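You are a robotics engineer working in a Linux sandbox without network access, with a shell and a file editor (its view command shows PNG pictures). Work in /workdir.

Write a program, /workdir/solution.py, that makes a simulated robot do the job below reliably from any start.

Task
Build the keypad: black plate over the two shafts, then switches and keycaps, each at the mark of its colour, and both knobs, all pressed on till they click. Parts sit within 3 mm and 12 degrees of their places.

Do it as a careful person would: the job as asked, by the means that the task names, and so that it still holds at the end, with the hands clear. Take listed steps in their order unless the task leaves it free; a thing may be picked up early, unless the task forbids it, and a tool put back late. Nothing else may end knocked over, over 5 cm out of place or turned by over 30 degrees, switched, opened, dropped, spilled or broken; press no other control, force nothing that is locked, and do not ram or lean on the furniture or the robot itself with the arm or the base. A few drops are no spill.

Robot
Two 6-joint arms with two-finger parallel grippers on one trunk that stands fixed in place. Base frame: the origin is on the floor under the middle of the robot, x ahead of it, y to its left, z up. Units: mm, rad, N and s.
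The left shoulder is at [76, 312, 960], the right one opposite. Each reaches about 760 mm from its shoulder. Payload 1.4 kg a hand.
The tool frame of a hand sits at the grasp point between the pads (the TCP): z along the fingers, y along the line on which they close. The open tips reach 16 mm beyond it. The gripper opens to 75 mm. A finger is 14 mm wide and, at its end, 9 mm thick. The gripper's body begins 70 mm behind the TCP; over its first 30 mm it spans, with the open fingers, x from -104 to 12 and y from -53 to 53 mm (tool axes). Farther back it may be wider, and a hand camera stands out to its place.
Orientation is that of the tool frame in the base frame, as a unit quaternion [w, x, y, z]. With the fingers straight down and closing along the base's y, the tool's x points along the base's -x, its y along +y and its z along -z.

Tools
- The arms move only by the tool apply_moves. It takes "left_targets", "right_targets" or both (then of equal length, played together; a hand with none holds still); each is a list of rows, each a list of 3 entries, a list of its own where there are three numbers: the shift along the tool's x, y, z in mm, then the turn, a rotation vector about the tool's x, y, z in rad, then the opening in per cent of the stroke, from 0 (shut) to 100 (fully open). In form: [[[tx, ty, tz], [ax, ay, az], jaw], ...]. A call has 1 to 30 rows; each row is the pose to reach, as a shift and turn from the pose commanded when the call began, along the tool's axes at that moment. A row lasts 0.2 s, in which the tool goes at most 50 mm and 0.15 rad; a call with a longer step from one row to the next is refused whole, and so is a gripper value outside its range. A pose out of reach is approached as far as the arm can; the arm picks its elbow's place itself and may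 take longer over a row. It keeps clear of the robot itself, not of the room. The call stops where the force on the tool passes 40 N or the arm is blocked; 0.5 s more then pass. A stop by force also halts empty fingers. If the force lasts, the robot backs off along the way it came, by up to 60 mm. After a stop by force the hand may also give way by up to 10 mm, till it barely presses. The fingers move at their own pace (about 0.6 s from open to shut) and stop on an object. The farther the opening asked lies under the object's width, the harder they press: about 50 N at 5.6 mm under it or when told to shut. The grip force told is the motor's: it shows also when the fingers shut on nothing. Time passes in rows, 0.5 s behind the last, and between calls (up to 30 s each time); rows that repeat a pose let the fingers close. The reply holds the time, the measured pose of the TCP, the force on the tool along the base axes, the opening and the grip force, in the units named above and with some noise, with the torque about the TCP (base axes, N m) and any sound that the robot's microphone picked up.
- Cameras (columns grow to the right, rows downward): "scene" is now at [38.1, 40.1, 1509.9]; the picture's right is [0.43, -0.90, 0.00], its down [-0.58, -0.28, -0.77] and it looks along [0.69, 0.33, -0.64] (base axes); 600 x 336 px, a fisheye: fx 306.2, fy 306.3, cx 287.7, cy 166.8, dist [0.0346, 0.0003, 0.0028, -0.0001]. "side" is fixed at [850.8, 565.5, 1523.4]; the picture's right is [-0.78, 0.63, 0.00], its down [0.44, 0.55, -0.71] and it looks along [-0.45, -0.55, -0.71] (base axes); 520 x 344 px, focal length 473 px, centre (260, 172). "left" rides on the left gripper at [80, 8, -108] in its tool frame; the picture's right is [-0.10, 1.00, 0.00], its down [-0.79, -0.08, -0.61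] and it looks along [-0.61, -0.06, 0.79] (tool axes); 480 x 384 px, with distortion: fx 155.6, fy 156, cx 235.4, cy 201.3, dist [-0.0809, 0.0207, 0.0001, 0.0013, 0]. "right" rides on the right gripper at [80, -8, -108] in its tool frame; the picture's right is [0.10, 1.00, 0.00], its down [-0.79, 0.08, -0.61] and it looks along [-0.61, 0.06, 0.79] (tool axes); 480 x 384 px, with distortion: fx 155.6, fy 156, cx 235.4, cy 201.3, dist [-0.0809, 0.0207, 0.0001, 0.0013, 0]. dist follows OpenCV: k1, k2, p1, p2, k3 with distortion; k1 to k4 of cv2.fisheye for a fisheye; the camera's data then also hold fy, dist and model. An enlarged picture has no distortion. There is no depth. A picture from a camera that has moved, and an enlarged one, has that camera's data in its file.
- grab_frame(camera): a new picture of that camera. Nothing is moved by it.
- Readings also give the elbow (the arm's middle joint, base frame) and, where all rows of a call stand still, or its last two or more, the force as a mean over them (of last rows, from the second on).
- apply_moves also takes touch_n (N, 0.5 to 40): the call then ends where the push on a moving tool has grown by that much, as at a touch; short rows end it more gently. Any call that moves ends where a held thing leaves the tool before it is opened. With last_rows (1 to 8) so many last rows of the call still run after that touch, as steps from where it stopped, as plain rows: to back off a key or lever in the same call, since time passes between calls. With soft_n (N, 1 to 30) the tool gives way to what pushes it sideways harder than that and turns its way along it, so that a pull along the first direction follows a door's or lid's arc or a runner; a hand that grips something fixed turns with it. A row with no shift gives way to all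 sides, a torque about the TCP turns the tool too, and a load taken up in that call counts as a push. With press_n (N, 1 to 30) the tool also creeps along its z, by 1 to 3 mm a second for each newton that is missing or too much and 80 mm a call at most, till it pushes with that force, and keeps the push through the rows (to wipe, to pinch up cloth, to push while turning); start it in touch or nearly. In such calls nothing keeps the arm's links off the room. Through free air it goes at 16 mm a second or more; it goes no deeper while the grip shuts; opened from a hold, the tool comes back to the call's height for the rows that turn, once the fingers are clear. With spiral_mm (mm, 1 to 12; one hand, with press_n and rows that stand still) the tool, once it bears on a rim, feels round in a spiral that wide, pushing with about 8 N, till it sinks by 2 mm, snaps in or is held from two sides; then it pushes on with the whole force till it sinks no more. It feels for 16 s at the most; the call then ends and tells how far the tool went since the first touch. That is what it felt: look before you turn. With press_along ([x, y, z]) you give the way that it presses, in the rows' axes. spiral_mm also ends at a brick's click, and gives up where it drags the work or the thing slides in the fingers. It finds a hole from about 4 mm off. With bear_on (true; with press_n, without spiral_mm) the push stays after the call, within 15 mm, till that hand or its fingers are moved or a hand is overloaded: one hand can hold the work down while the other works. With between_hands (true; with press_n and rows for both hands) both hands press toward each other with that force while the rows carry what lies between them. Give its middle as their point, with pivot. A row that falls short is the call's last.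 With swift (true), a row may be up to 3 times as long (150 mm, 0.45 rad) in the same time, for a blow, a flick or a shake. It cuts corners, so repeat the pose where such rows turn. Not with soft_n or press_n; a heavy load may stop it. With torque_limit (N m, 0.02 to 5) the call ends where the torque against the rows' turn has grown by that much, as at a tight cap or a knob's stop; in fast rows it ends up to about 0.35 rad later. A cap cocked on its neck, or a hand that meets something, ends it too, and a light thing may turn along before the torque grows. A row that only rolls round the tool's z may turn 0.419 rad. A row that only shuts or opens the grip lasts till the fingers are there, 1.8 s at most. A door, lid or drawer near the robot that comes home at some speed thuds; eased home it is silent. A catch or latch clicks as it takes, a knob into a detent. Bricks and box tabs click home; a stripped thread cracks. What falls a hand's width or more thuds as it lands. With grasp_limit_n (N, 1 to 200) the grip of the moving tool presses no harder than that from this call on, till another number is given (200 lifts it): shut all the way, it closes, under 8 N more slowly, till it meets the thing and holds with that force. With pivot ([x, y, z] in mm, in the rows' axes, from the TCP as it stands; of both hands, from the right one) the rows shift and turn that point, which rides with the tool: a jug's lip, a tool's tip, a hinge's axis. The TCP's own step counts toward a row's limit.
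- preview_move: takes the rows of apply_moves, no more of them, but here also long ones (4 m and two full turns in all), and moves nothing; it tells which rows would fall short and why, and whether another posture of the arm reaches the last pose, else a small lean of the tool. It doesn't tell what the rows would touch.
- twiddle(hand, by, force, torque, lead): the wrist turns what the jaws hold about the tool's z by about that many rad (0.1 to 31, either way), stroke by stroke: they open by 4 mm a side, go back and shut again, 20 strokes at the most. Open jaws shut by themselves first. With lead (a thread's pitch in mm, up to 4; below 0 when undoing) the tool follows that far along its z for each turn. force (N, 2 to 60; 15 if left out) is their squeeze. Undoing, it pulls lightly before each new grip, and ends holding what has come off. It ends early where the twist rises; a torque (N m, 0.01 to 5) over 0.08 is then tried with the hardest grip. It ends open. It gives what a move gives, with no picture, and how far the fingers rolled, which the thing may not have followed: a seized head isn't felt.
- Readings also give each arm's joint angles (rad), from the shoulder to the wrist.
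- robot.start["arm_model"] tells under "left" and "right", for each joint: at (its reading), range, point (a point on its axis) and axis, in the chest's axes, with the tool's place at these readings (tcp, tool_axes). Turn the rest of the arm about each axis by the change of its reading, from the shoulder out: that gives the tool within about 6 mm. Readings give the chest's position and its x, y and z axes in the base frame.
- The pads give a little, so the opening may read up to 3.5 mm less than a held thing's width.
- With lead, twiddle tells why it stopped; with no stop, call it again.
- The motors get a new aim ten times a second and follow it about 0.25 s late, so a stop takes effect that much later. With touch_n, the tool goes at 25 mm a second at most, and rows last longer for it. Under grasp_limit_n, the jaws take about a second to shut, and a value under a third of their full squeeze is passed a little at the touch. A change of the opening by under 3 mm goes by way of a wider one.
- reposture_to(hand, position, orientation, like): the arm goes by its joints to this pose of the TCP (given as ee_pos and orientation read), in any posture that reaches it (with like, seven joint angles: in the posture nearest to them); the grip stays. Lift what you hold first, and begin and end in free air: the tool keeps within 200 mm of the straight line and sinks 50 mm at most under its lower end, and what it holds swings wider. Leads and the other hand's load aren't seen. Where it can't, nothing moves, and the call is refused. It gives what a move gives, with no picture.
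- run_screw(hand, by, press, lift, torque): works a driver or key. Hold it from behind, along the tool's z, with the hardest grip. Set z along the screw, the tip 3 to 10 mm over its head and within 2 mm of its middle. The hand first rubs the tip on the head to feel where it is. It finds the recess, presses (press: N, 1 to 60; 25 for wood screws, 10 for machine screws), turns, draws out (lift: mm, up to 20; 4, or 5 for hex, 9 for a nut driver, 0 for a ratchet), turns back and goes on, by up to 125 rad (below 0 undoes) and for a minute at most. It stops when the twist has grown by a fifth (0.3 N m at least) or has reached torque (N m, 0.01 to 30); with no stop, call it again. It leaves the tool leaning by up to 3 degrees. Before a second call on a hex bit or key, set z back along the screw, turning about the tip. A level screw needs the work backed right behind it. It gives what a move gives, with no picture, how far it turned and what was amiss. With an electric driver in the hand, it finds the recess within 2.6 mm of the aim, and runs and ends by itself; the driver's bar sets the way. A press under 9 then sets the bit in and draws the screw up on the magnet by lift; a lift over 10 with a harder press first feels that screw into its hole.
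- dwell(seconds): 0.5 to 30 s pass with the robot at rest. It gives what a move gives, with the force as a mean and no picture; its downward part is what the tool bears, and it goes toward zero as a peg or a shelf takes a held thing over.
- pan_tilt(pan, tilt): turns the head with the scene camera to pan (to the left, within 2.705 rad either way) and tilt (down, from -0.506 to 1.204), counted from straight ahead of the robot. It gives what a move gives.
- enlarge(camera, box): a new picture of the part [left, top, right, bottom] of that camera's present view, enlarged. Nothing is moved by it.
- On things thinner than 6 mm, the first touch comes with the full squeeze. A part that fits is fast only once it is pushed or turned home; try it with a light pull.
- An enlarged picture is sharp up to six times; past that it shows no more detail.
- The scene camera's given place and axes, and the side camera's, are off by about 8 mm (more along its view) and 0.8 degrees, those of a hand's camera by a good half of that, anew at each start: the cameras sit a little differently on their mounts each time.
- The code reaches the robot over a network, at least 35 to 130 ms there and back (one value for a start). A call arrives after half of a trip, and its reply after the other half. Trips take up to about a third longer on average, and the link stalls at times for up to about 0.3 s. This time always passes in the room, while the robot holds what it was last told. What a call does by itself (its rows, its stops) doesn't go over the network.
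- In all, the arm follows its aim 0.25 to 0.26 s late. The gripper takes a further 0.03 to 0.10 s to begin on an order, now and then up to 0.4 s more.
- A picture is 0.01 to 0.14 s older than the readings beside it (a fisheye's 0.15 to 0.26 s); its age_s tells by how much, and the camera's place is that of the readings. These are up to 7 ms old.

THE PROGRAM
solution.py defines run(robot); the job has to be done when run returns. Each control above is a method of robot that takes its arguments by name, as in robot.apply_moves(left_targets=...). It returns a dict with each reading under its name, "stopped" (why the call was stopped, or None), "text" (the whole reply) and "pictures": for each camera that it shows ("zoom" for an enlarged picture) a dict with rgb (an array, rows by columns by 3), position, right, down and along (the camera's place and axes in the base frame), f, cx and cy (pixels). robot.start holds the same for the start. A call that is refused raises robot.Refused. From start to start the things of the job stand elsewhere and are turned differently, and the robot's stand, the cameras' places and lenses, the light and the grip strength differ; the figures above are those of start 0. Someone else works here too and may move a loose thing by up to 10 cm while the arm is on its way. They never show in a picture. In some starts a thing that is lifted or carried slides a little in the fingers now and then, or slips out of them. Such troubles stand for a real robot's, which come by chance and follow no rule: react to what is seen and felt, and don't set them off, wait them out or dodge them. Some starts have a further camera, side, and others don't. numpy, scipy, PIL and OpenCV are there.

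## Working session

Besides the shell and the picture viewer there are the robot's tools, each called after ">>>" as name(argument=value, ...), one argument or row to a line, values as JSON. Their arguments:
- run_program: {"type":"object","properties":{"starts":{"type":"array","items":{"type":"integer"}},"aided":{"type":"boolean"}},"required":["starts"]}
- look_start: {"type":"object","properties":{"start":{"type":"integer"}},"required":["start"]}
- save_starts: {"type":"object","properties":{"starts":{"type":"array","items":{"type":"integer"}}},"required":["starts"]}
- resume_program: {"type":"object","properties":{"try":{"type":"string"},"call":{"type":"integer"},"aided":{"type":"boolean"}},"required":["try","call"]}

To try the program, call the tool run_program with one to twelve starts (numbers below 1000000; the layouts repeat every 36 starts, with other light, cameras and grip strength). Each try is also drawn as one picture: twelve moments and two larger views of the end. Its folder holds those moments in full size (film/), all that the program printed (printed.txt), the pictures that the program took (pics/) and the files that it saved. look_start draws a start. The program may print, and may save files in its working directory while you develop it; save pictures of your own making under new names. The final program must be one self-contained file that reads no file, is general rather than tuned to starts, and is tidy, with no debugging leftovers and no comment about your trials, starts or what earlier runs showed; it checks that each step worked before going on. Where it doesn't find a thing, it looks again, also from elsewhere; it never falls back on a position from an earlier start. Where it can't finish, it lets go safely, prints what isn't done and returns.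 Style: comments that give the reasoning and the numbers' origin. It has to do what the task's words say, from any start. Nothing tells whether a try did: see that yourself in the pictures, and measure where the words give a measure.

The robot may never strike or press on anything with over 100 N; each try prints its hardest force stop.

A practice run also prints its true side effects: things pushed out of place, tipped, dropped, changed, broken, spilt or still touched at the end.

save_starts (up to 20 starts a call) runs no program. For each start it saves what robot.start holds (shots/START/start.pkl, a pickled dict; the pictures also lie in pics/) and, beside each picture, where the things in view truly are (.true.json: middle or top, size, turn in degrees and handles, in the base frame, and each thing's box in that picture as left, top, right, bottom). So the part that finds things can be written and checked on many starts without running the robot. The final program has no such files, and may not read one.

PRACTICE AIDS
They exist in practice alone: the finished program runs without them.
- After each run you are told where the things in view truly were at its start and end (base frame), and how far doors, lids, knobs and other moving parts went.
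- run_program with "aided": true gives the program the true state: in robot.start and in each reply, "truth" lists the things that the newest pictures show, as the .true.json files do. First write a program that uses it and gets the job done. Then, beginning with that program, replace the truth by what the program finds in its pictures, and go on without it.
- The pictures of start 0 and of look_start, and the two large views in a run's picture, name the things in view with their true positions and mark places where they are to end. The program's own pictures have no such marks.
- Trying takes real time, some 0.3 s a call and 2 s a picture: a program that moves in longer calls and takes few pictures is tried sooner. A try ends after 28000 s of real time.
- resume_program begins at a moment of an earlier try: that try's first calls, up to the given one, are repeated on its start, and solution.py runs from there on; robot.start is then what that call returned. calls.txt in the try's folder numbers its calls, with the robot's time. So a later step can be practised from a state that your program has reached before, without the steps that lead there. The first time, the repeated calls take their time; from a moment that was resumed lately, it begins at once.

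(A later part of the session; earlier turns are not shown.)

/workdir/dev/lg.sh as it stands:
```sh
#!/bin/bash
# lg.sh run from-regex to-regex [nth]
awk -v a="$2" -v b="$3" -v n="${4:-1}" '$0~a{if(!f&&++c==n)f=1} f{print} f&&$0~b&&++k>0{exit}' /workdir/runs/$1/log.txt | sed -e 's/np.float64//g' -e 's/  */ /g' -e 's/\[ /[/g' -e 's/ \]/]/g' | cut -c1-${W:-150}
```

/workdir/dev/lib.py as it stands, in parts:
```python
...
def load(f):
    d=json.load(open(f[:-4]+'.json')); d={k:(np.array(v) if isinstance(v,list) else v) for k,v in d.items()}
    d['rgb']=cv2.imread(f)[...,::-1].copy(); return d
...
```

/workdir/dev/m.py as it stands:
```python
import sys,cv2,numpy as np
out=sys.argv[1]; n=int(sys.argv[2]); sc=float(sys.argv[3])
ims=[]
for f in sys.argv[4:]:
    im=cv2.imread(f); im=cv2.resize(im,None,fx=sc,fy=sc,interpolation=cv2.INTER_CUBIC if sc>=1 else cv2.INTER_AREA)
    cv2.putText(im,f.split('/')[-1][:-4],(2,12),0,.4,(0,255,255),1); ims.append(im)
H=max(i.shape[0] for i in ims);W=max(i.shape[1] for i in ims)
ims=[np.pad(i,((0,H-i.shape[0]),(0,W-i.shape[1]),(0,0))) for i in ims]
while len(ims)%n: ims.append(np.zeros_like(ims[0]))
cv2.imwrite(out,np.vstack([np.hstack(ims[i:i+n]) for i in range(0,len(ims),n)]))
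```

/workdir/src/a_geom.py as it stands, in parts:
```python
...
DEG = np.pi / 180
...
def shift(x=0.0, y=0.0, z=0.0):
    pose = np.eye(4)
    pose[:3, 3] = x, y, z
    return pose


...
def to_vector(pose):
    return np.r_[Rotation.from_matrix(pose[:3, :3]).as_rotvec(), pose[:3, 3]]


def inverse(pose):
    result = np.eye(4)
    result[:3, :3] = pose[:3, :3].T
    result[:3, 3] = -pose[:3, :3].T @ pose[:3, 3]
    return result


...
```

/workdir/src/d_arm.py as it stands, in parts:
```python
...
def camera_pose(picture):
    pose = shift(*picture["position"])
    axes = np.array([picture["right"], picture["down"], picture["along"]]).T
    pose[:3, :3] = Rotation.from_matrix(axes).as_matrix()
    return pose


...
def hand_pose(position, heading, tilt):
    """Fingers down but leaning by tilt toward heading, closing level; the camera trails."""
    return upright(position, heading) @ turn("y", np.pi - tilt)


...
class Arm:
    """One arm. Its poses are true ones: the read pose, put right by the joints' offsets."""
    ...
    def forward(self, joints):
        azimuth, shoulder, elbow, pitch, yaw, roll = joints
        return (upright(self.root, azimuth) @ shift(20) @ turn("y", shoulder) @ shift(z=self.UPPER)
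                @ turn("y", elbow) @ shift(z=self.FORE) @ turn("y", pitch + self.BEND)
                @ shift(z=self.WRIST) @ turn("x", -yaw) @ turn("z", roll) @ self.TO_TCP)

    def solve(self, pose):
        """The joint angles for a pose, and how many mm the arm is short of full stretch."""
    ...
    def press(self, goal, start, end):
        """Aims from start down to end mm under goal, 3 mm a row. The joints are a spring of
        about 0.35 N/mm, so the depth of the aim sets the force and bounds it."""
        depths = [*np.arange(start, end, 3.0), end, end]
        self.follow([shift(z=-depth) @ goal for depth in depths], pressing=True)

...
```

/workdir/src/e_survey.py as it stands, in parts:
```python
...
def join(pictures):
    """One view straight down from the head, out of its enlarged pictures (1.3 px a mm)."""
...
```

View /workdir/runs/018_start5/film.png

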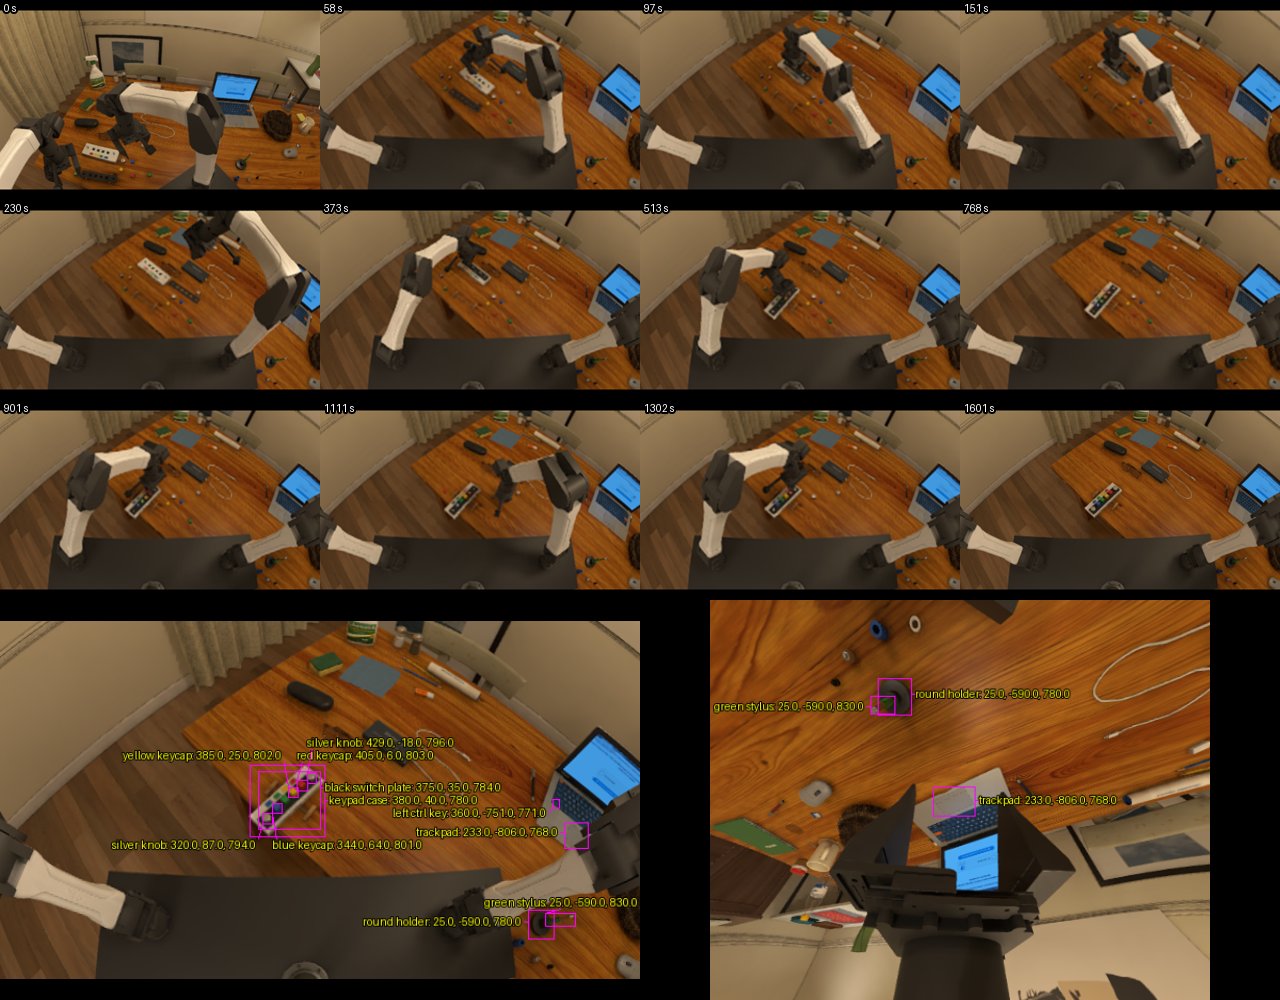

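```bash
cd /workdir; dev/lg.sh 018_start5 "^held0 .10.6" "plan yellow" | grep -v "^ plate\|^case \[" | sed 's/call left//' | head -64; echo; dev/lg.sh 018_start5 "^plan yellow switch" "^SETBACK" | grep -v "^ plate" | tail -14
```

```text
held0 [10.61 -0.04 23.99] [-0.08 -146.95 -0.27]
  5 at [505.07 127.41 846.62] F [-1.6 0.5 -1.] 14.1 t=361.1 miss [-2.61 0.84 -7.6] [0.47 0.1 -0.4]
  11 at [585.93 17.75 864.17] F [9.7 -4.1 0.6] 14.1 t=364.2 miss [3.49 1.13 10.12] [-0.13 -0.73 0.2]
  2 at [580.68 17.4 838.92] F [1.8 -0.4 0.5] 14.1 t=365.2 miss [-1.62 0.68 -2.7] [0.32 0.49 0.02]
  3 at [583.7 15.16 824.63] F [13.1 -5.8 0.1] 14.1 t=366.9 miss [1.62 0.01 1.17] [-0.19 -0.26 -0.04]
part red switch [585.59 11.73 799.18] [-0.2 -1.66 -44.97] moved [-0.57 -1.2 0.43] [0.26 -1.21 0.49] 0.83 119
  3 at [583.43 15.79 815.84] F [-6. 2.3 0.3] 14.1 t=368.8 miss [1.2 0.78 1.07] [-0.32 -0.49 -0.09]
 MISS red switch [1.73 -0.31 8.67] [0.25 -0.62 0.25]
  3 at [582.78 16.71 810.22] F [-3.8 2.2 0.3] 14.1 t=370.5 miss [0.21 0.82 -0.05] [-0.07 0.19 -0.05]
 MISS red switch [0.33 -0.71 2.99] [0.06 -0.1 -0.18]
  9 at [584.25 16.72 804.9] F [-4.2 2.7 5.] 14.1 t=373.3 miss [1.39 0.07 15.76] [-0. -0.22 0.22]
 TOUCH red switch [1.09 -0.02 5.51] [0.1 -0.31 -0.24]
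  6 at [582.84 17.47 818.64] F [-3.9 1.8 -0.4] 14.1 t=375.5 miss [0.14 0.74 -3.06] [0.15 0.21 0.13]
part red switch [584.7 14.38 795.13] [0.28 0.69 -45.19] moved [0.08 -0.77 0.51] [0.04 0.64 0.34] 0.79 124
  3 at [583.7 17.37 812.79] F [5.6 -4.2 1.3] 14.1 t=377.3 miss [0.1 1.25 -1.87] [0.02 0.69 -0.13]
 MISS red switch [-0.9 -0.43 5.46] [-0. 0.05 -0.01]
  2 at [584.18 17.78 811.78] F [-7.5 3. 0.9] 14.1 t=378.6 miss [-0.03 1.91 1.57] [-0.1 0.01 -0.1]
 MISS red switch [-0.36 -0.26 5.05] [0.02 -0.04 -0.06]
  9 at [589.51 13.95 806.25] F [2.9 -1.4 4.6] 14.1 t=381.4 miss [5.21 -1.8 17.66] [-0.16 -1.86 0.12]
 TOUCH red switch [7.43 1.81 6.59] [0.24 -1.51 0.1]
  6 at [584.24 16.54 815.93] F [-0.3 0.1 -0.2] 14.1 t=383.6 miss [0.16 0.67 -5.37] [0.3 -0.27 -0.11]
part red switch [585.97 13.34 792.62] [0.19 0.76 -45.04] moved [0.34 -0.88 0.52] [0.15 0.84 0.18] 0.79 129
  2 at [581.67 18.17 812.99] F [4.5 -4.1 -0.2] 14.1 t=385.4 miss [-1.93 1.73 -2.16] [-0.05 0.62 0.]
 MISS red switch [-2.23 -1.44 5.37] [-0.03 0.45 -0.24]
  2 at [584.21 17.14 814.72] F [0.4 0. 0.5] 14.1 t=386.8 miss [0.27 0.5 4.17] [0.02 -0.2 0.25]
 MISS red switch [0.75 -0.56 7.2] [0.12 -0.14 -0.19]
  9 at [590. 14.82 806.2] F [0.3 -0.7 3.7] 14.1 t=389.6 miss [6.04 -2. 17.39] [-0.32 -2.02 0.08]
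 TOUCH red switch [7.86 1.95 6.61] [0.26 -2.19 0.14]
  6 at [583.18 17.93 813.7] F [-0.2 0.2 -1.3] 14.1 t=391.7 miss [-0.51 0.98 -7.85] [0.16 -0.26 -0.26]
part red switch [585.07 14.73 790.36] [-0. 0.23 -44.91] moved [0.17 -0.77 0.44] [0.16 0.71 0.11] 0.8 134
  2 at [586.86 17.28 819.61] F [-2.1 0.5 -0.9] 14.1 t=393.4 miss [2.04 1.3 4.63] [-0.25 -0.03 -0.19]
 MISS red switch [1.29 0.95 12.19] [0.12 -0.12 0.38]
  4 at [586.42 17. 814.31] F [1.6 -1.1 0.] 14.1 t=395.3 miss [1.26 0.86 4.03] [-0.15 -0.21 0.08]
 MISS red switch [1.03 0.9 7.09] [0.16 -0.42 -0.13]
  2 at [586.32 17.3 814.31] F [12.3 -5.8 -0.4] 14.1 t=396.7 miss [1.38 1.16 -0.25] [-0.04 -0.37 0.19]
 MISS red switch [0.68 0.7 6.25] [0.2 -0.06 0.03]
  2 at [586.01 17.2 812.93] F [-0.8 0. 0.1] 14.1 t=398.1 miss [1.17 1.18 2.55] [-0.11 0.15 -0.01]
 MISS red switch [0.52 0.78 5.95] [0.05 -0.16 -0.02]
  9 at [589.52 14. 805.87] F [3.4 -1.6 5.2] 14.1 t=400.9 miss [4.19 -1.59 17.13] [-0.19 -1.65 0.35]
 TOUCH red switch [7.54 1.97 6.64] [0.26 -1.68 -0.13]
  6 at [582.07 18.22 811.72] F [-11. 5. -0.8] 14.1 t=403.1 miss [-2.97 2.48 -9.81] [0.45 0.62 -0.22]
part red switch [583.63 15.09 788.77] [0.17 1.06 -45.3] moved [0.43 -0.84 0.73] [0.23 0.58 0.05] 0.76 141
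  2 at [584.03 17.77 817.35] F [5.8 -3.4 -0.4] 14.1 t=404.7 miss [0.51 0.18 2.88] [0.09 0.13 0.02]
 MISS red switch [0.82 -0.46 10.07] [0.04 0.08 -0.07]
  3 at [584.26 18.4 809.62] F [3.4 -1.9 -0.3] 14.1 t=406.4 miss [0.69 0.85 -0.65] [-0.29 -0.37 -0.15]
 MISS red switch [0.65 0.27 2.34] [0.06 -0.48 0.18]
  9 at [587.89 15.68 806.11] F [2.2 -1.2 4.2] 14.1 t=409.3 miss [4.28 -1.46 17.23] [-0.15 -1.48 0.08]
 TOUCH red switch [4.86 1.88 6.71] [0.15 -1.65 0.14]
  6 at [582.8 18.38 815.39] F [-0.5 0.7 -1.6] 14.1 t=411.5 miss [-0.58 1.12 -6.22] [0.31 0.22 -0.33]
part red switch [584.32 15.35 792.43] [-0.13 0.38 -44.99] moved [0.39 -0.81 0.51] [0.1 0.31 0.17] 0.79 146
  3 at [588.52 15.92 823.31] F [1.7 -2.3 0.9] 14.1 t=413.3 miss [2.49 1.25 8.73] [-0.41 -0.65 0.26]
 MISS red switch [1.8 2.43 16.5] [0.4 -0.85 0.15]
  5 at [587.03 15.77 812.69] F [1.8 -0.6 1.] 14.1 t=415.3 miss [1.23 1.65 3.06] [-0.26 -0.29 0.05]
 MISS red switch [0.16 2.06 6.22] [0.21 -0.51 0.18]
  2 at [586.03 15.68 811.67] F [-4.3 2.1 -0.1] 14.1 t=416.8 miss [0.75 2.47 -2.42] [0.03 0.29 -0.]
 MISS red switch [-0.81 1.49 5.16] [0.1 0.53 0.09]
  2 at [585.41 14.7 807.22] F [4. -1.4 0.4] 14.1 t=418.2 miss [0.39 1.88 -2.27] [-0.13 0.04 -0.05]
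 MISS red switch [-0.67 0.92 0.41] [-0.01 0.02 0.]
  9 at [589.47 10.97 805.94] F [1.9 0. 4.7] 14.1 t=421.0 miss [4.46 -1.29 17.57] [-0.24 -1.53 0.08]
 TOUCH red switch [8.5 2.01 6.97] [0.22 -1.62 0.06]
  6 at [583.05 14.38 814.26] F [-0.8 1. -2.1] 14.1 t=423.2 miss [-1.7 1.99 -6.87] [0.37 0.53 -0.33]
part red switch [584.41 11.63 791.4] [-0.24 0.57 -45.33] moved [0.36 -0.65 0.51] [0.04 0.13 0.11] 0.79 153
  2 at [581.15 16.08 817.4] F [11.8 -5.8 -1.4] 14.1 t=424.9 miss [-0.17 -0.21 2.97] [-0.09 0.13 0.3]
 MISS red switch [0.38 -1. 9.82] [0.13 -0.25 -0.19]

case [541.22 -4.97 783.49] [1.63 -3.63 -134.36] 1.0 187
 MISS yellow switch [-2.08 0.56 -5.91] [-0.07 2.97 -0.48]
 call left 5 at [540.3 14.37 809.88] F [-1.3 0.6 -6.] 14.4 t=490.1 miss [-6.13 5.38 -8.12] [0.52 1.89 -0.48]
case [535.1 -2.51 789.09] [1.87 -6.31 -133.7] 0.87 188
 MISS yellow switch [-1.56 0.36 -6.12] [-0.09 3.88 -0.54]
 call left 4 at [538.1 14.4 817.01] F [3.6 -1.4 -5.8] 14.4 t=492.1 miss [-1.46 1.64 -1.45] [-0.18 0.37 -0.33]
case [534.47 -2.98 796.85] [3.77 -10.32 -132.65] 0.87 189
 MISS yellow switch [-1.34 0.33 -6.21] [-0.11 3.88 -0.58]
 call left 5 at [535.72 16.78 825.88] F [3.6 -2.1 -7.] 14.4 t=494.3 miss [-1.91 3.48 -4.37] [0.2 0.7 -0.33]
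case [532.63 -1.48 806.55] [5.09 -14.36 -131.75] 0.86 190
 MISS yellow switch [-1.37 0.27 -6.32] [-0.11 4.15 -0.26]
 call left 4 at [533.19 17.64 832.93] F [3.2 -2. -6.3] 14.4 t=496.3 miss [-1.75 1.89 -1.84] [0.09 0.34 -0.07]
case lost [530.53 -0.9 810.34] [3.49 -9.33 -131.17] 0.52 191
SETBACK yellow switch the case is not where it was
```

```bash
cd /workdir; python3 - <<'E'
exec(open('dev/lib.py').read())
np.set_printoptions(precision=2,suppress=True)
class Rb: pass
for s in range(0,14):
    rb=Rb(); rb.start=pickle.load(open(f'shots/{s}/start.pkl','rb'))
    o=[]
    for h in ('left','right'):
        a=Arm(rb,h); m=inverse(a.read)@camera_pose(a.lens); v=to_vector(inverse(a.given_mount)@m); o+= [v[3:],v[:3]/DEG]
    print(s,*o)
E
sed -n '/18.64/,+0p' runs/018_start5/texts.txt | head -2; ls runs/018_start5/pics | sed -n 135,140p; sed -n 1,3p runs/018_start5/calls.txt
```

```text
0 [ 0.32 -0.1  -0.11] [-0.05 -0.13 -0.14] [ 0.13  0.18 -0.08] [ 0.06 -0.17 -0.14]
1 [ 0.58 -0.21 -0.38] [-0.    0.    0.01] [0.12 0.51 0.13] [0.04 0.09 0.06]
2 [-0.02 -0.74 -0.79] [-0.05 -0.    0.07] [ 0.02  0.2  -0.25] [ 0.   -0.04  0.02]
3 [0.19 0.23 0.22] [ 0.   -0.05  0.02] [ 0.23  0.23 -0.08] [-0.02 -0.05  0.02]
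4 [0.28 0.71 0.19] [-0.05 -0.08  0.09] [0.21 0.05 0.14] [-0.06 -0.14  0.07]
5 [-1.05  0.34 -0.22] [ 0.02 -0.03  0.04] [-0.22  0.24 -0.43] [-0.08  0.01  0.05]
6 [-0.69 -0.32 -0.3 ] [-0.01 -0.08 -0.02] [-0.08  0.5   0.08] [ 0.12 -0.04 -0.02]
7 [-0.19  0.99  0.4 ] [ 0.03  0.05 -0.01] [ 0.05  0.3  -0.13] [0.01 0.08 0.06]
8 [-0.18  1.24  0.68] [ 0.12 -0.05  0.07] [ 0.3  -1.44  0.06] [ 0.06 -0.06  0.03]
9 [-0.58  0.88  0.34] [ 0.01 -0.18 -0.03] [ 0.4   0.42 -0.32] [ 0.03 -0.21  0.02]
10 [0.33 0.85 0.31] [ 0.08 -0.07 -0.15] [0.26 0.61 0.08] [ 0.04 -0.1  -0.04]
11 [-0.01 -0.07 -0.16] [ 0.01 -0.02 -0.08] [ 0.28  0.56 -0.16] [ 0.01 -0.02 -0.05]
12 [0.11 0.72 0.3 ] [ 0.06  0.09 -0.06] [ 0.45  0.42 -0.44] [-0.03 -0.04 -0.14]
13 [0.53 0.51 0.02] [ 0.01 -0.04 -0.04] [ 0.33  0.6  -0.15] [ 0.04 -0.   -0.  ]
1039_zoom.json
1039_zoom.png
103_zoom.json
103_zoom.png
1041_zoom.json
1041_zoom.png
1 2.0 s apply_moves
2 7.6 s apply_moves
3 9.7 s apply_moves
```

```bash
cd /workdir; cat runs/018_start5/pics/103_zoom.json; echo; sed -n 98,106p runs/018_start5/calls.txt; cat > dev/t20.py <<'E'
exec(open('/workdir/dev/lib.py').read())
import sys,re,json,os
np.set_printoptions(precision=2,suppress=True)
class Rb: pass
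rb=Rb(); rb.start=pickle.load(open('shots/0/start.pkl','rb')); arms={h:Arm(rb,h) for h in ('left','right')}
for run in sys.argv[1:]:
    T=[t for t in open(f'runs/{run}/texts.txt').read().split('\n\n') if 'clock' in t]
    C=[l.split() for l in open(f'runs/{run}/calls.txt')]
    mv=[int(c[0]) for c in C if c[3]=='apply_moves']
    D={'left':[],'right':[]}
    for n,t in zip(mv,T):
        f=f'runs/{run}/pics/{n+1:03d}_zoom.json'
        if not os.path.exists(f): continue
        p=json.load(open(f))
        for h,a in arms.items():
            g=lambda k: eval(re.search(h+'_'+k+r': (\[.*?\])',t).group(1))
            w,x,y,z=g('orientation'); R=shift(*g('ee_pos')); R[:3,:3]=Rotation.from_quat([x,y,z,w]).as_matrix()
            d=to_vector(inverse(R)@camera_pose(p)@inverse(a.given_mount))
            if np.linalg.norm(d[3:])<10: D[h].append(np.r_[d[3:],d[:3]/DEG])
    for h in D:
        if D[h]: print(run,h,len(D[h]),np.median(D[h],0),np.std(D[h],0))
E
python3 dev/t20.py 018_start5 018_start7 017_start3 018_start6
```

```text
{"position": [465.7, -100.7, 905.6], "right": [-0.7335, 0.6787, -0.0363], "down": [0.3624, 0.4357, 0.8239], "along": [0.5749, 0.5912, -0.5656], "f": 267.5, "cx": 199.7, "cy": 305.3, "age_s": 0.042}
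98 114.4 s apply_moves
99 114.5 s enlarge
100 115.5 s apply_moves
101 115.7 s enlarge
102 116.7 s apply_moves
103 116.8 s enlarge
104 117.8 s apply_moves
105 117.9 s enlarge
106 118.2 s enlarge
018_start5 left 23 [ 0.27  1.55 -0.34 -0.68  1.64 -2.31] [3.25 2.06 4.49 0.84 1.07 2.97]
018_start5 right 19 [ 0.52  0.68 -1.61 -0.08  0.25  0.03] [2.26 0.99 2.32 0.16 0.51 0.05]
018_start7 left 25 [1.15 0.36 0.49 0.35 0.78 0.13] [2.55 1.89 4.74 2.07 6.75 5.25]
018_start7 right 13 [-0.18  0.98 -1.63 -0.12  0.49  0.14] [3.97 1.84 3.88 0.41 0.99 0.32]
017_start3 left 4 [-0.57 -0.45 -4.47  0.41 12.49  0.62] [ 4.4   2.08  3.67  4.38 12.21 12.32]
018_start6 left 5 [-3.05 -2.98  1.59 33.67 -0.96 84.78] [ 3.56  1.04  4.07 16.35  1.61 42.45]
018_start6 right 1 [ 1.7  -0.98  4.88  1.22 12.18 -0.33] [0. 0. 0. 0. 0. 0.]
```

```bash
cd /workdir; python3 - <<'E'
s=open('dev/t20.py').read()
s=s.replace("""T=[t for t in open(f'runs/{run}/texts.txt').read().split('\\n\\n') if 'clock' in t]""","""T=open(f'runs/{run}/texts.txt').read().split('clock')[1:]""")
open('dev/t20.py','w').write(s)
E
python3 dev/t20.py 018_start5 018_start7 017_start3 018_start6; sed -n 1,24p runs/018_start5/texts.txt | cut -c1-150
```

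```text
018_start5 left 23 [ 0.27  1.55 -0.34 -0.68  1.64 -2.31] [3.25 2.06 4.49 0.84 1.07 2.97]
018_start5 right 19 [ 0.52  0.68 -1.61 -0.08  0.25  0.03] [2.26 0.99 2.32 0.16 0.51 0.05]
018_start7 left 25 [1.15 0.36 0.49 0.35 0.78 0.13] [2.55 1.89 4.74 2.07 6.75 5.25]
018_start7 right 13 [-0.18  0.98 -1.63 -0.12  0.49  0.14] [3.97 1.84 3.88 0.41 0.99 0.32]
017_start3 left 4 [-0.57 -0.45 -4.47  0.41 12.49  0.62] [ 4.4   2.08  3.67  4.38 12.21 12.32]
018_start6 left 5 [-3.05 -2.98  1.59 33.67 -0.96 84.78] [ 3.56  1.04  4.07 16.35  1.61 42.45]
018_start6 right 1 [ 1.7  -0.98  4.88  1.22 12.18 -0.33] [0. 0. 0. 0. 0. 0.]
clock: 2.0
left_ee_pos: [349.7, 86.5, 1045.8]
left_orientation: [0.075, 0.001, 0.996, -0.046]
left_wrist_force: [6.2, -1.7, 4.6]
left_wrist_torque: [0.08, 0.08, -0.01]
left_grip_width: 75.2
left_finger_force: 0.0
left_joint angles: [0.571, 0.368, 0.0, 1.108, 1.489, 1.574, 0.569]
left_elbow: [157.1, 237.9, 1205.4]
right_ee_pos: [298.4, -147.5, 980.6]
right_orientation: [0.0, -0.002, 1.0, 0.003]
right_wrist_force: [0.5, -0.7, 0.1]
right_wrist_torque: [0.0, 0.02, 0.03]
right_grip_width: 74.7
right_finger_force: 0.0
right_joint angles: [0.492, 0.183, 0.0, 1.623, 1.333, 1.564, 0.489]
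right_elbow: [118.6, -267.9, 1218.9]
left joints allow a turn about the tool's z of: [2.793, -1.396]
chest position: [0.0, -0.1, 960.0]
chest axes: [[1.0, 0.0, 0.0], [0.0, 1.0, 0.0], [0.0, 0.0, 1.0]]
head pan, tilt: [-0.569, 0.75] 

clock: 7.6
left_ee_pos: [140.7, 592.9, 1049.9]
```

```bash
cd /workdir; python3 - <<'E'
s=open('dev/t20.py').read()
s=s.replace("""    for n,t in zip(mv,T):""","""    tm={c[1]:int(c[0]) for c in C if c[3]=='apply_moves'}
    for t in T:
        n=tm.get(t.split()[1],-5)""")
open('dev/t20.py','w').write(s)
E
python3 dev/t20.py 018_start5 018_start7 017_start3 018_start6; grep -c apply_moves runs/017_start3/calls.txt; grep -c clock runs/017_start3/texts.txt; ls runs/017_start3/pics | wc -l;  ls runs/017_start3/pics | sed -n 30,50p | tr '\n' ' '; sed -n 1,40p runs/017_start3/calls.txt | tr '\n' ';'
```

```text
018_start5 left 23 [ 0.27  1.55 -0.34 -0.68  1.64 -2.31] [3.25 2.06 4.49 0.84 1.07 2.97]
018_start5 right 19 [ 0.52  0.68 -1.61 -0.08  0.25  0.03] [2.26 0.99 2.32 0.16 0.51 0.05]
018_start7 left 25 [1.15 0.36 0.49 0.35 0.78 0.13] [2.55 1.89 4.74 2.07 6.75 5.25]
018_start7 right 13 [-0.18  0.98 -1.63 -0.12  0.49  0.14] [3.97 1.84 3.88 0.41 0.99 0.32]
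017_start3 left 4 [-0.57 -0.45 -4.47  0.41 12.49  0.62] [ 4.4   2.08  3.67  4.38 12.21 12.32]
018_start6 left 5 [-3.05 -2.98  1.59 33.67 -0.96 84.78] [ 3.56  1.04  4.07 16.35  1.61 42.45]
018_start6 right 1 [ 1.7  -0.98  4.88  1.22 12.18 -0.33] [0. 0. 0. 0. 0. 0.]
284
284
450
029_zoom.png 032_zoom.json 032_zoom.png 034_zoom.json 034_zoom.png 038_zoom.json 038_zoom.png 040_zoom.json 040_zoom.png 043_zoom.json 043_zoom.png 045_zoom.json 045_zoom.png 047_zoom.json 047_zoom.png 053_zoom.json 053_zoom.png 056_zoom.json 056_zoom.png 057_zoom.json 057_zoom.png 1 2.1 s apply_moves;2 7.4 s apply_moves;3 9.6 s apply_moves;4 15.6 s apply_moves;5 16.9 s pan_tilt;6 17.1 s enlarge;7 17.2 s enlarge;8 17.4 s enlarge;9 17.6 s enlarge;10 17.8 s enlarge;11 18.0 s enlarge;12 29.1 s apply_moves;13 31.6 s apply_moves;14 31.7 s enlarge;15 32.0 s enlarge;16 34.5 s apply_moves;17 34.7 s enlarge;18 36.1 s apply_moves;19 39.9 s apply_moves;20 40.0 s enlarge;21 46.8 s apply_moves;22 47.9 s apply_moves;23 48.0 s enlarge;24 53.6 s apply_moves;25 53.7 s enlarge;26 57.7 s apply_moves;27 57.9 s enlarge;28 67.5 s apply_moves;29 68.6 s apply_moves;30 68.8 s enlarge;31 71.6 s apply_moves;32 71.8 s enlarge;33 73.9 s apply_moves;34 74.0 s enlarge;35 75.3 s apply_moves;36 75.5 s enlarge;37 76.8 s apply_moves;38 77.0 s enlarge;39 79.0 s apply_moves;40 80.7 s apply_moves;
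```

```bash
cd /workdir; cat > dev/t21.py <<'E'
exec(open('/workdir/dev/lib.py').read())
import sys,glob
np.set_printoptions(precision=3,suppress=True,linewidth=160)
class Rb: pass
rb=Rb(); rb.start=pickle.load(open('shots/0/start.pkl','rb')); arms={h:Arm(rb,h) for h in ('left','right')}
def jac(a,q):
    T=a.forward(q); J=[]
    for k in range(6):
        e=np.zeros(6); e[k]=1e-4; U=a.forward(q+e)
        J.append(np.r_[(U[:3,3]-T[:3,3])/1000,T[:3,:3]@to_vector(inverse(T)@U)[:3]]/1e-4)
    return np.array(J).T
X=[];Y=[]
for f in glob.glob('runs/01[78]*/press.pkl'):
    f=open(f,'rb')
    while 1:
        try: h,aim,read,F=pickle.load(f)
        except EOFError: break
        a=arms[h]; q=a.solve(read)[0]; X.append(q-a.solve(aim)[0]); Y.append(jac(a,q).T@F)
X=np.array(X);Y=np.array(Y); print(len(X))
for k in range(6):
    p=np.polyfit(X[:,k],Y[:,k],1); print(k,'K,b',p,'sd dq deg',X[:,k].std()/DEG,'mean',X[:,k].mean()/DEG,'res',np.std(Y[:,k]-np.polyval(p,X[:,k])),'thru0',X[:,k]@Y[:,k]/(X[:,k]@X[:,k]), 'inv',Y[:,k]@Y[:,k]/(X[:,k]@Y[:,k]))
a=arms['left']
for r,t in ((250,0),(380,15),(480,15),(560,33),(640,48)):
    q=a.solve(hand_pose((60+r,300,805),0,t*DEG))[0]; J=jac(a,q)
    for kw in (10,40):
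        C=J@np.diag(1/np.array([80,80,80,kw,10,10.]))@J.T
        print(r,t,kw,'per N down: dx,dz mm',C[[0,2],2]*1000,'pitch deg',C[4,2]/DEG,'Cxx',C[0,0]*1000,'Cyy',C[1,1]*1000, 'Fx/Fz if held', -C[0,2]/C[0,0])
E
python3 dev/t21.py
```

```text
235
0 K,b [-3.764 -0.004] sd dq deg 0.11038648613315255 mean 0.020770595240963766 res 0.29290361483175703 thru0 -4.13586203911597 inv -5402.506287426464
1 K,b [79.159 -0.744] sd dq deg 0.8430336030503307 mean -1.6482112067006895 res 0.8612943495928098 thru0 99.64765843873509 inv 107.8804549135433
2 K,b [46.696 -0.913] sd dq deg 0.6807315820661063 mean -0.948448281334258 res 0.8868608875084398 thru0 83.08005573129074 inv 114.09075746718072
3 K,b [ 3.555 -0.182] sd dq deg 1.2903361523003356 mean 2.062577815460886 res 0.6247130160766533 thru0 -0.08425352287438015 inv -2630.5717180452098
4 K,b [8.571 0.006] sd dq deg 0.3146878321131583 mean 0.0040508157580185404 res 0.11107217720403263 thru0 8.585687119949542 inv 56.363512326136686
5 K,b [-0.784  0.002] sd dq deg 0.2629145157001392 mean -0.02512479682428107 res 0.09797987382498949 thru0 -0.8280189618747953 inv -546.7238748913477
250 0 10 per N down: dx,dz mm [0.132 1.124] pitch deg -0.017543146329815802 Cxx 8.125173267363389 Cyy 3.750405987489338 Fx/Fz if held -0.01618986269508767
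250 0 40 per N down: dx,dz mm [0.924 0.978] pitch deg -0.20667082758643215 Cxx 3.7980495474379614 Cyy 3.750405987489338 Fx/Fz if held -0.2433919103931771
380 15 10 per N down: dx,dz mm [2.276 2.314] pitch deg -0.5344506654155717 Cxx 8.070328343472898 Cyy 4.7741559840766445 Fx/Fz if held -0.2819994060777609
380 15 40 per N down: dx,dz mm [1.917 2.285] pitch deg -0.44998768493339353 Cxx 3.6269005361807856 Cyy 4.7741559840766445 Fx/Fz if held -0.5285536364432949
480 15 10 per N down: dx,dz mm [2.42  3.517] pitch deg -0.6270419374572573 Cxx 7.548055701656702 Cyy 5.8491559804873 Fx/Fz if held -0.32063253002132813
480 15 40 per N down: dx,dz mm [2.061 3.488] pitch deg -0.5425789569750208 Cxx 3.1046278943438352 Cyy 5.8491559804873 Fx/Fz if held -0.6639558537186755
560 33 10 per N down: dx,dz mm [4.461 5.887] pitch deg -1.1610336602866236 Cxx 6.620577225477674 Cyy 6.889155977021826 Fx/Fz if held -0.6738514733833691
560 33 40 per N down: dx,dz mm [2.874 5.225] pitch deg -0.7574872220570973 Cxx 2.8095990811812146 Cyy 6.889155977021826 Fx/Fz if held -1.0227872558766018
640 48 10 per N down: dx,dz mm [5.43  8.895] pitch deg -1.5749267371055995 Cxx 5.010996768370839 Cyy 8.08915597302355 Fx/Fz if held -1.0836385218217126
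640 48 40 per N down: dx,dz mm [3.268 7.229] pitch deg -0.9344230808310103 Cxx 2.2048304812248434 Cyy 8.08915597302355 Fx/Fz if held -1.4820929951458248
```

```bash
cd /workdir; for r in 018_start4 018_start34 018_start6 018_start7; do echo == $r; grep -B16 "SETBACK.*\(round\|sight\)" runs/$r/log.txt | grep "^part\|take err\|SETBACK\|call" | python3 -c "
import sys,re
L=[re.sub(' +',' ',l.strip()) for l in sys.stdin]
o=''
for l in L:
    if l.startswith('call'): o+=' z'+re.search(r'at \[ ?\S+ +\S+ +([\d.]+)',l).group(1)+' Fz'+re.search(r'F \[ ?\S+ \S+ (\S+?) ?\]',l).group(1)
    elif l.startswith('part'): o+=' pz'+re.search(r'\[ ?\S+ +\S+ +([\d.]+)',l).group(1)+' q'+l.split()[-2]+'#'+l.split()[-1]
    elif l.startswith('take'): o+=' e('+','.join('%.1f'%float(x) for x in l.split()[2:])+')\n  '
    else: print(o.split('\n',2)[-1] if o.count('\n')>4 else o,l); o=''
"; done | head -100
```

```text
== 018_start4
   z777.87 Fz0.9 pz756.56 q0.65#132 e(-4.2,-0.7,-2.8)
   z777.72 Fz3.3 pz756.32 q0.69#133 e(-2.0,1.8,-2.7)
   z777.62 Fz4.1 pz756.22 q0.65#134 e(-1.9,1.8,-2.7)
   SETBACK yellow keycap the fingers do not get round the yellow keycap
   z782.45 Fz0.6 pz762.26 q0.64#185 e(-1.8,0.5,2.0)
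   z782.17 Fz0. pz762.17 q0.67#186 e(-0.0,0.3,2.0)
   z782.56 Fz-1.1 pz762.18 q0.67#187 e(-1.3,0.3,1.9)
   SETBACK knob the fingers do not get round the knob
== 018_start34
 z813.3 Fz3.6 z811.92 Fz1.2 z839.82 Fz-1.2 pz796.7 q0.54#154 z858.68 Fz-1.3 z860.1 Fz-0.2 z846.04 Fz0.9 z799.17 Fz0.9 pz758. q0.41#157 SETBACK blue keycap the blue keycap was lost from sight
   z777.48 Fz28.1 pz746.2 q0.7#162 e(0.1,-2.2,-13.0)
   z775.7 Fz31.2 pz744.42 q0.68#163 e(0.0,-2.4,-13.1)
   z775.7 Fz31.7 pz742.53 q0.6#164 e(-1.0,-2.4,-14.9)
   SETBACK blue keycap the fingers do not get round the blue keycap
   z778.83 Fz17.4 pz743.36 q0.77#169 e(-3.7,2.1,-16.5)
   z777.32 Fz27.1 pz741.6 q0.96#170 e(-3.2,2.1,-16.9)
   z776.36 Fz34. pz739.85 q0.96#171 e(-3.2,1.9,-17.6)
   SETBACK blue keycap the fingers do not get round the blue keycap
   z785.97 Fz0.2 pz766.2 q0.8#188 e(2.9,-0.8,2.2)
   z785.87 Fz-0.5 pz766.42 q0.86#189 e(0.9,-0.4,2.5)
   z786.08 Fz-0.2 pz766.36 q0.86#190 e(0.8,-1.2,2.5)
   SETBACK knob the fingers do not get round the knob
   z786.74 Fz0.7 pz766.34 q0.88#196 e(0.5,-0.5,1.7)
   z786.64 Fz-0.4 pz766.67 q0.87#197 e(-0.1,-0.4,2.4)
   z786.78 Fz-0.4 pz767.08 q0.87#198 e(-0.3,-1.0,2.4)
   SETBACK knob the fingers do not get round the knob
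== 018_start6
   z779.13 Fz0.8 pz763.89 q0.64#98 e(0.9,-1.0,2.9)
   z779.6 Fz0.4 pz763.85 q0.68#99 e(1.3,-1.6,2.7)
   z779.62 Fz0. pz763.77 q0.61#100 e(0.8,-2.0,2.4)
   SETBACK red keycap the fingers do not get round the red keycap
   z778.01 Fz1.6 pz757.5 q0.76#135 e(-0.6,-0.1,-1.9)
   z777.95 Fz3.3 pz757.15 q0.78#136 e(-0.6,0.1,-2.2)
   z777.77 Fz4. pz757.18 q0.77#137 e(-0.2,0.1,-2.0)
   SETBACK green keycap the fingers do not get round the green keycap
 z1051.72 Fz4.3 z1051.67 Fz2.2 z842.68 Fz-0.8 z796.22 Fz1.3 pz754.29 q0.61#140 e(-1.3,-1.1,-23.0)
   z774.69 Fz3.5 pz757.41 q0.51#141 e(3.3,-0.9,1.4)
   z774.87 Fz1.9 pz757.63 q0.44#142 SETBACK blue keycap the blue keycap was lost from sight
   z778.03 Fz3.9 pz755.57 q0.6#161 e(-3.4,1.6,-3.9)
   z777.52 Fz4.5 pz755.11 q0.62#162 e(-3.5,1.9,-3.9)
   z777. Fz4.9 pz753.68 q0.59#163 e(-4.3,2.1,-5.1)
   SETBACK green keycap the fingers do not get round the green keycap
   z776.93 Fz6.5 pz754.62 q0.58#172 e(-3.4,-0.6,-3.8)
   z776.82 Fz10. pz755.19 q0.63#173 e(-2.3,-0.6,-2.9)
   z776.58 Fz12.7 pz754.18 q0.6#174 e(-2.8,-0.5,-3.6)
   SETBACK blue keycap the fingers do not get round the blue keycap
   z780.43 Fz4.7 pz757.45 q0.73#191 e(-2.4,-0.7,-4.1)
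   z779.8 Fz7.3 pz757.35 q0.75#192 e(-2.2,-0.6,-3.8)
   z779.51 Fz8.6 pz757.04 q0.75#193 e(-2.2,-0.7,-3.8)
   SETBACK blue keycap the fingers do not get round the blue keycap
 pz806.35 q0.82#249 z832.61 Fz0. SETBACK knob the right arm stopped: stopped in row 3 (right hand): the held thing left the tool; the commanded pose is now the measured one
 z1051.2 Fz2.8 z1051.95 Fz1.3 z1058.26 Fz1.8 z847.07 Fz0.1 z808.85 Fz1.2 pz759.64 q0.37#254 SETBACK knob the knob was lost from sight
 z1041.87 Fz-1.5 z1049.32 Fz1.3 z1049.35 Fz-2.7 z848. Fz-0.5 z805.68 Fz1.2 pz760.97 q0.48#258 e(4.1,-0.6,-22.6)
   z785.22 Fz0.9 pz761.73 q0.33#259 SETBACK knob the knob was lost from sight
== 018_start7
   z777. Fz2. pz756.01 q0.73#229 e(-3.5,1.8,-2.3)
   z777.08 Fz2.1 pz755.71 q0.72#230 e(-3.8,1.6,-2.7)
   z776.85 Fz2.6 pz755.7 q0.73#231 e(-2.5,1.5,-2.6)
   SETBACK yellow keycap the fingers do not get round the yellow keycap
   z777.35 Fz1.3 pz756.89 q0.61#358 e(-1.6,-1.2,1.3)
   z775.03 Fz-0.9 pz757.73 q0.78#359 e(0.6,-0.9,4.0)
   z775.54 Fz-2.5 pz758.61 q0.75#360 e(1.0,-0.9,4.9)
   SETBACK knob the fingers do not get round the knob
   z774.28 Fz-1.9 pz758.81 q0.75#365 e(-1.8,-0.9,6.3)
   z776.95 Fz-1.2 pz759.12 q0.64#366 e(-1.0,-0.3,3.5)
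   z780.88 Fz-1.3 pz757.77 q0.85#367 e(-4.0,-1.7,-1.6)
   SETBACK knob the fingers do not get round the knob
```

```bash
cd /workdir/runs; python3 ../dev/m.py /tmp/a.png 4 0.66 018_start4/fit_131.jpg 018_start4/fit_133.jpg 018_start34/fit_157.jpg 018_start34/fit_162.jpg 018_start34/fit_170.jpg 018_start6/fit_098.jpg 018_start6/fit_142.jpg 018_start6/fit_172.jpg 018_start4/fit_186.jpg 018_start34/fit_189.jpg 018_start7/fit_359.jpg 018_start6/fit_254.jpg
```

```text
(no output)
```

View /tmp/a.png

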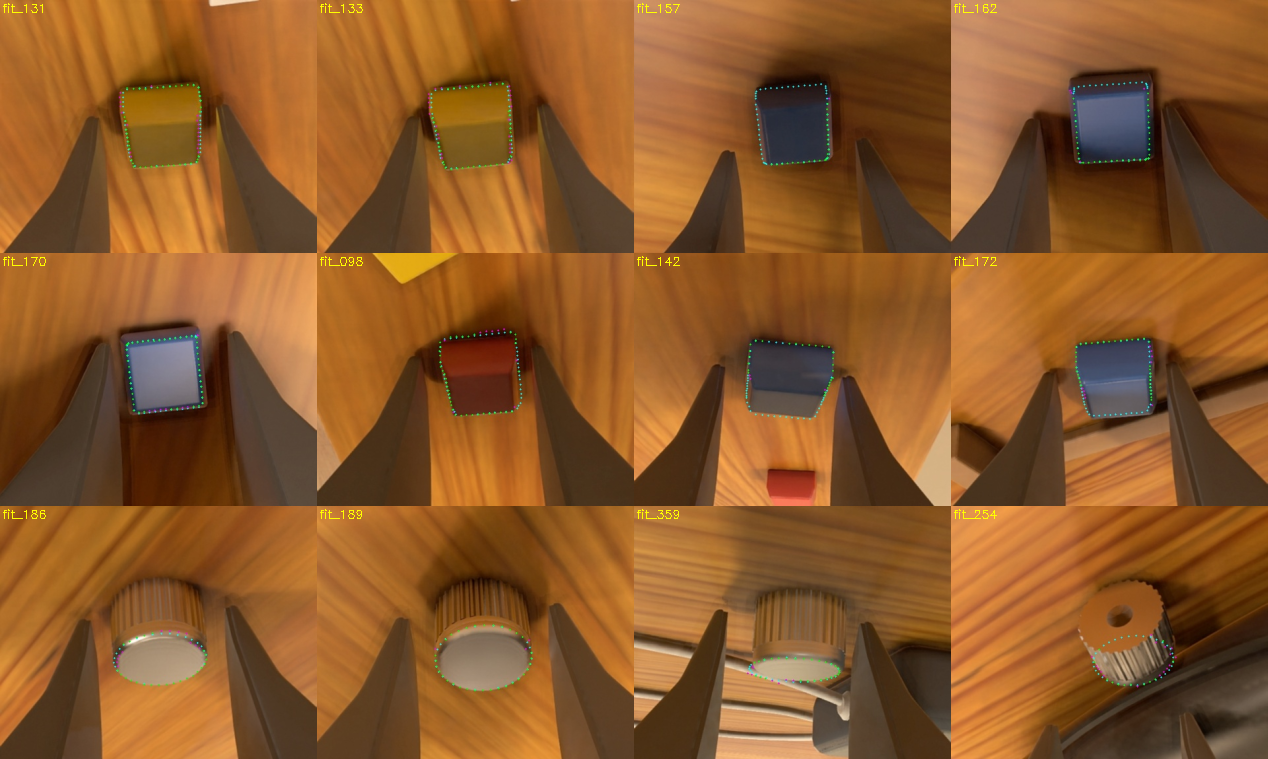

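```bash
cd /workdir; grep -B14 "SETBACK.*left the tool" runs/018_start6/log.txt | sed 's/  */ /g' | cut -c1-200; echo; grep -B30 "SETBACK.*badly" runs/018_start7/log.txt | sed 's/  */ /g' | cut -c1-130 | grep -v "^case\|call"; grep -B7 "SETBACK.*badly" runs/018_start5/log.txt | sed 's/  */ /g' | cut -c1-130 | grep -v "^case\|call"; grep -h "heard" runs/018*/log.txt | grep -o "'heard': '[^']*'" | sort | uniq -c; cd runs;  python3 ../dev/m.py /tmp/a.png 4 0.66 018_start6/fit_24{5,6,7,8,9}.jpg 018_start7/fit_37{3,5,6}.jpg
```

```text
 MISS knob [-1.69 -0.8 1.73] [ 0.31 0.37 -0.2 ]
 call right 2 at [511.58 -10.1 823.72] F [ 3.6 0.7 -0.9] 19.8 t=995.5 miss [ 1.29 -0.5 -0.24] [ 0.04 -0.1 0.02]
case [500.35 69.58 778.5 ] [ -0.11 0.1 -81.78] 0.9 245
 MISS knob [-0.2 -1.3 2.59] [-0.05 -0.06 -0.2 ]
 call right 10 at [515.71 -5.07 818.36] F [ 0.5 -0.5 3.8] 19.8 t=998.6 miss [ 4.6 3.95 20.58] [ 0.65 -1.96 -1.04]
case lost [499.21 66.5 778.04] [ 0.24 -0.72 -82.95] 0.66 246
case [498.87 65.98 778.31] [ -0. -0.46 -82.64] 0.66 247
 TOUCH knob [15.67 -4.36 8.34] [-0.9 -1.99 1.12]
 bias [10.85 0.93]
 call right 6 at [508.67 -8.36 833.77] F [ 1.2 0.3 -1.1] 19.8 t=1003.8 miss [-1.82 0.96 -1.69] [-0.34 -0.03 -0.1 ]
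part knob [510.51 -0.36 806.27] [-4.69 7.07 68.47] moved [ 0.21 0.13 -0.59] [-0.21 7.98 0.05] 0.6 248
part knob [510.97 -0.05 806.35] [-5.69 9.75 68.31] moved [ 0.65 -0.15 -0.54] [ 0.49 10.55 -0. ] 0.82 249
case [500.59 69.43 778.68] [ -0.09 0.11 -81.77] 0.93 250
 call right 3 at [511.63 -5.91 832.61] F [-2.2 -1.1 0. ] 0.1 t=1005.9 {'stopped': 'stopped in row 3 (right hand): the held thing left the tool; the commanded pose is now the measured one', 'stopped in
SETBACK knob the right arm stopped: stopped in row 3 (right hand): the held thing left the tool; the commanded pose is now the measured one

 MISS knob [1.79 2.34 6.51] [-0.32 0.23 0.27]
 MISS knob [-0.75 1.02 1.11] [0.3 0.21 0.06]
 TOUCH knob [ 5.77 -5.51 11.68] [-0.8 -2.43 0.23]
 bias [-4.39 -0.36]
part knob [502.95 -26.5 801.83] [ 1. 0.05 78.94] moved [-0. 0.39 0.95] [-0.16 -0.06 -0. ] 0.63 380
 MISS knob [ 0.54 -1.89 8.59] [-0.41 0.19 -0.02]
 MISS knob [ 0.41 -2.05 6.44] [-0.66 0.04 -0.05]
 MISS knob [ 0.56 -1.75 6.88] [-0.47 -0.25 0.03]
 MISS knob [-0.58 0.26 4.45] [-0.02 -0.07 -0.15]
 TOUCH knob [ 1.08 -4.99 11.44] [-0.82 -1.99 0.06]
 bias [-2.68 -0.22]
part knob [500.15 -30.59 798.76] [ 0.9 1.29 78.91] moved [0.32 0.01 0.88] [0.17 0.07 0. ] 0.57 387
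part knob [500.03 -30.56 798.68] [ 1.05 1.24 78.83] moved [ 0.04 0.12 -0.15] [ 0.24 -0.03 0.01] 0.49 388
SETBACK knob the knob sits badly in the fingers
held0 [ 2.18 -0.01 21.29] [ -0.01 -164.95 -0.06]
part knob [308.74 87.8 812.91] [ -0.04 -0.32 107.36] moved [0.22 0.14 0.22] [ 0.05 -0.24 0. ] 0.57 467
part knob [308.81 86.6 813.75] [ -0.58 -0.02 107.37] moved [-0.94 0.35 0.54] [-0.07 0.32 0. ] 0.54 468
SETBACK knob the knob sits badly in the fingers
      1 'heard': 'pop'
     47 'heard': 'snap'
```

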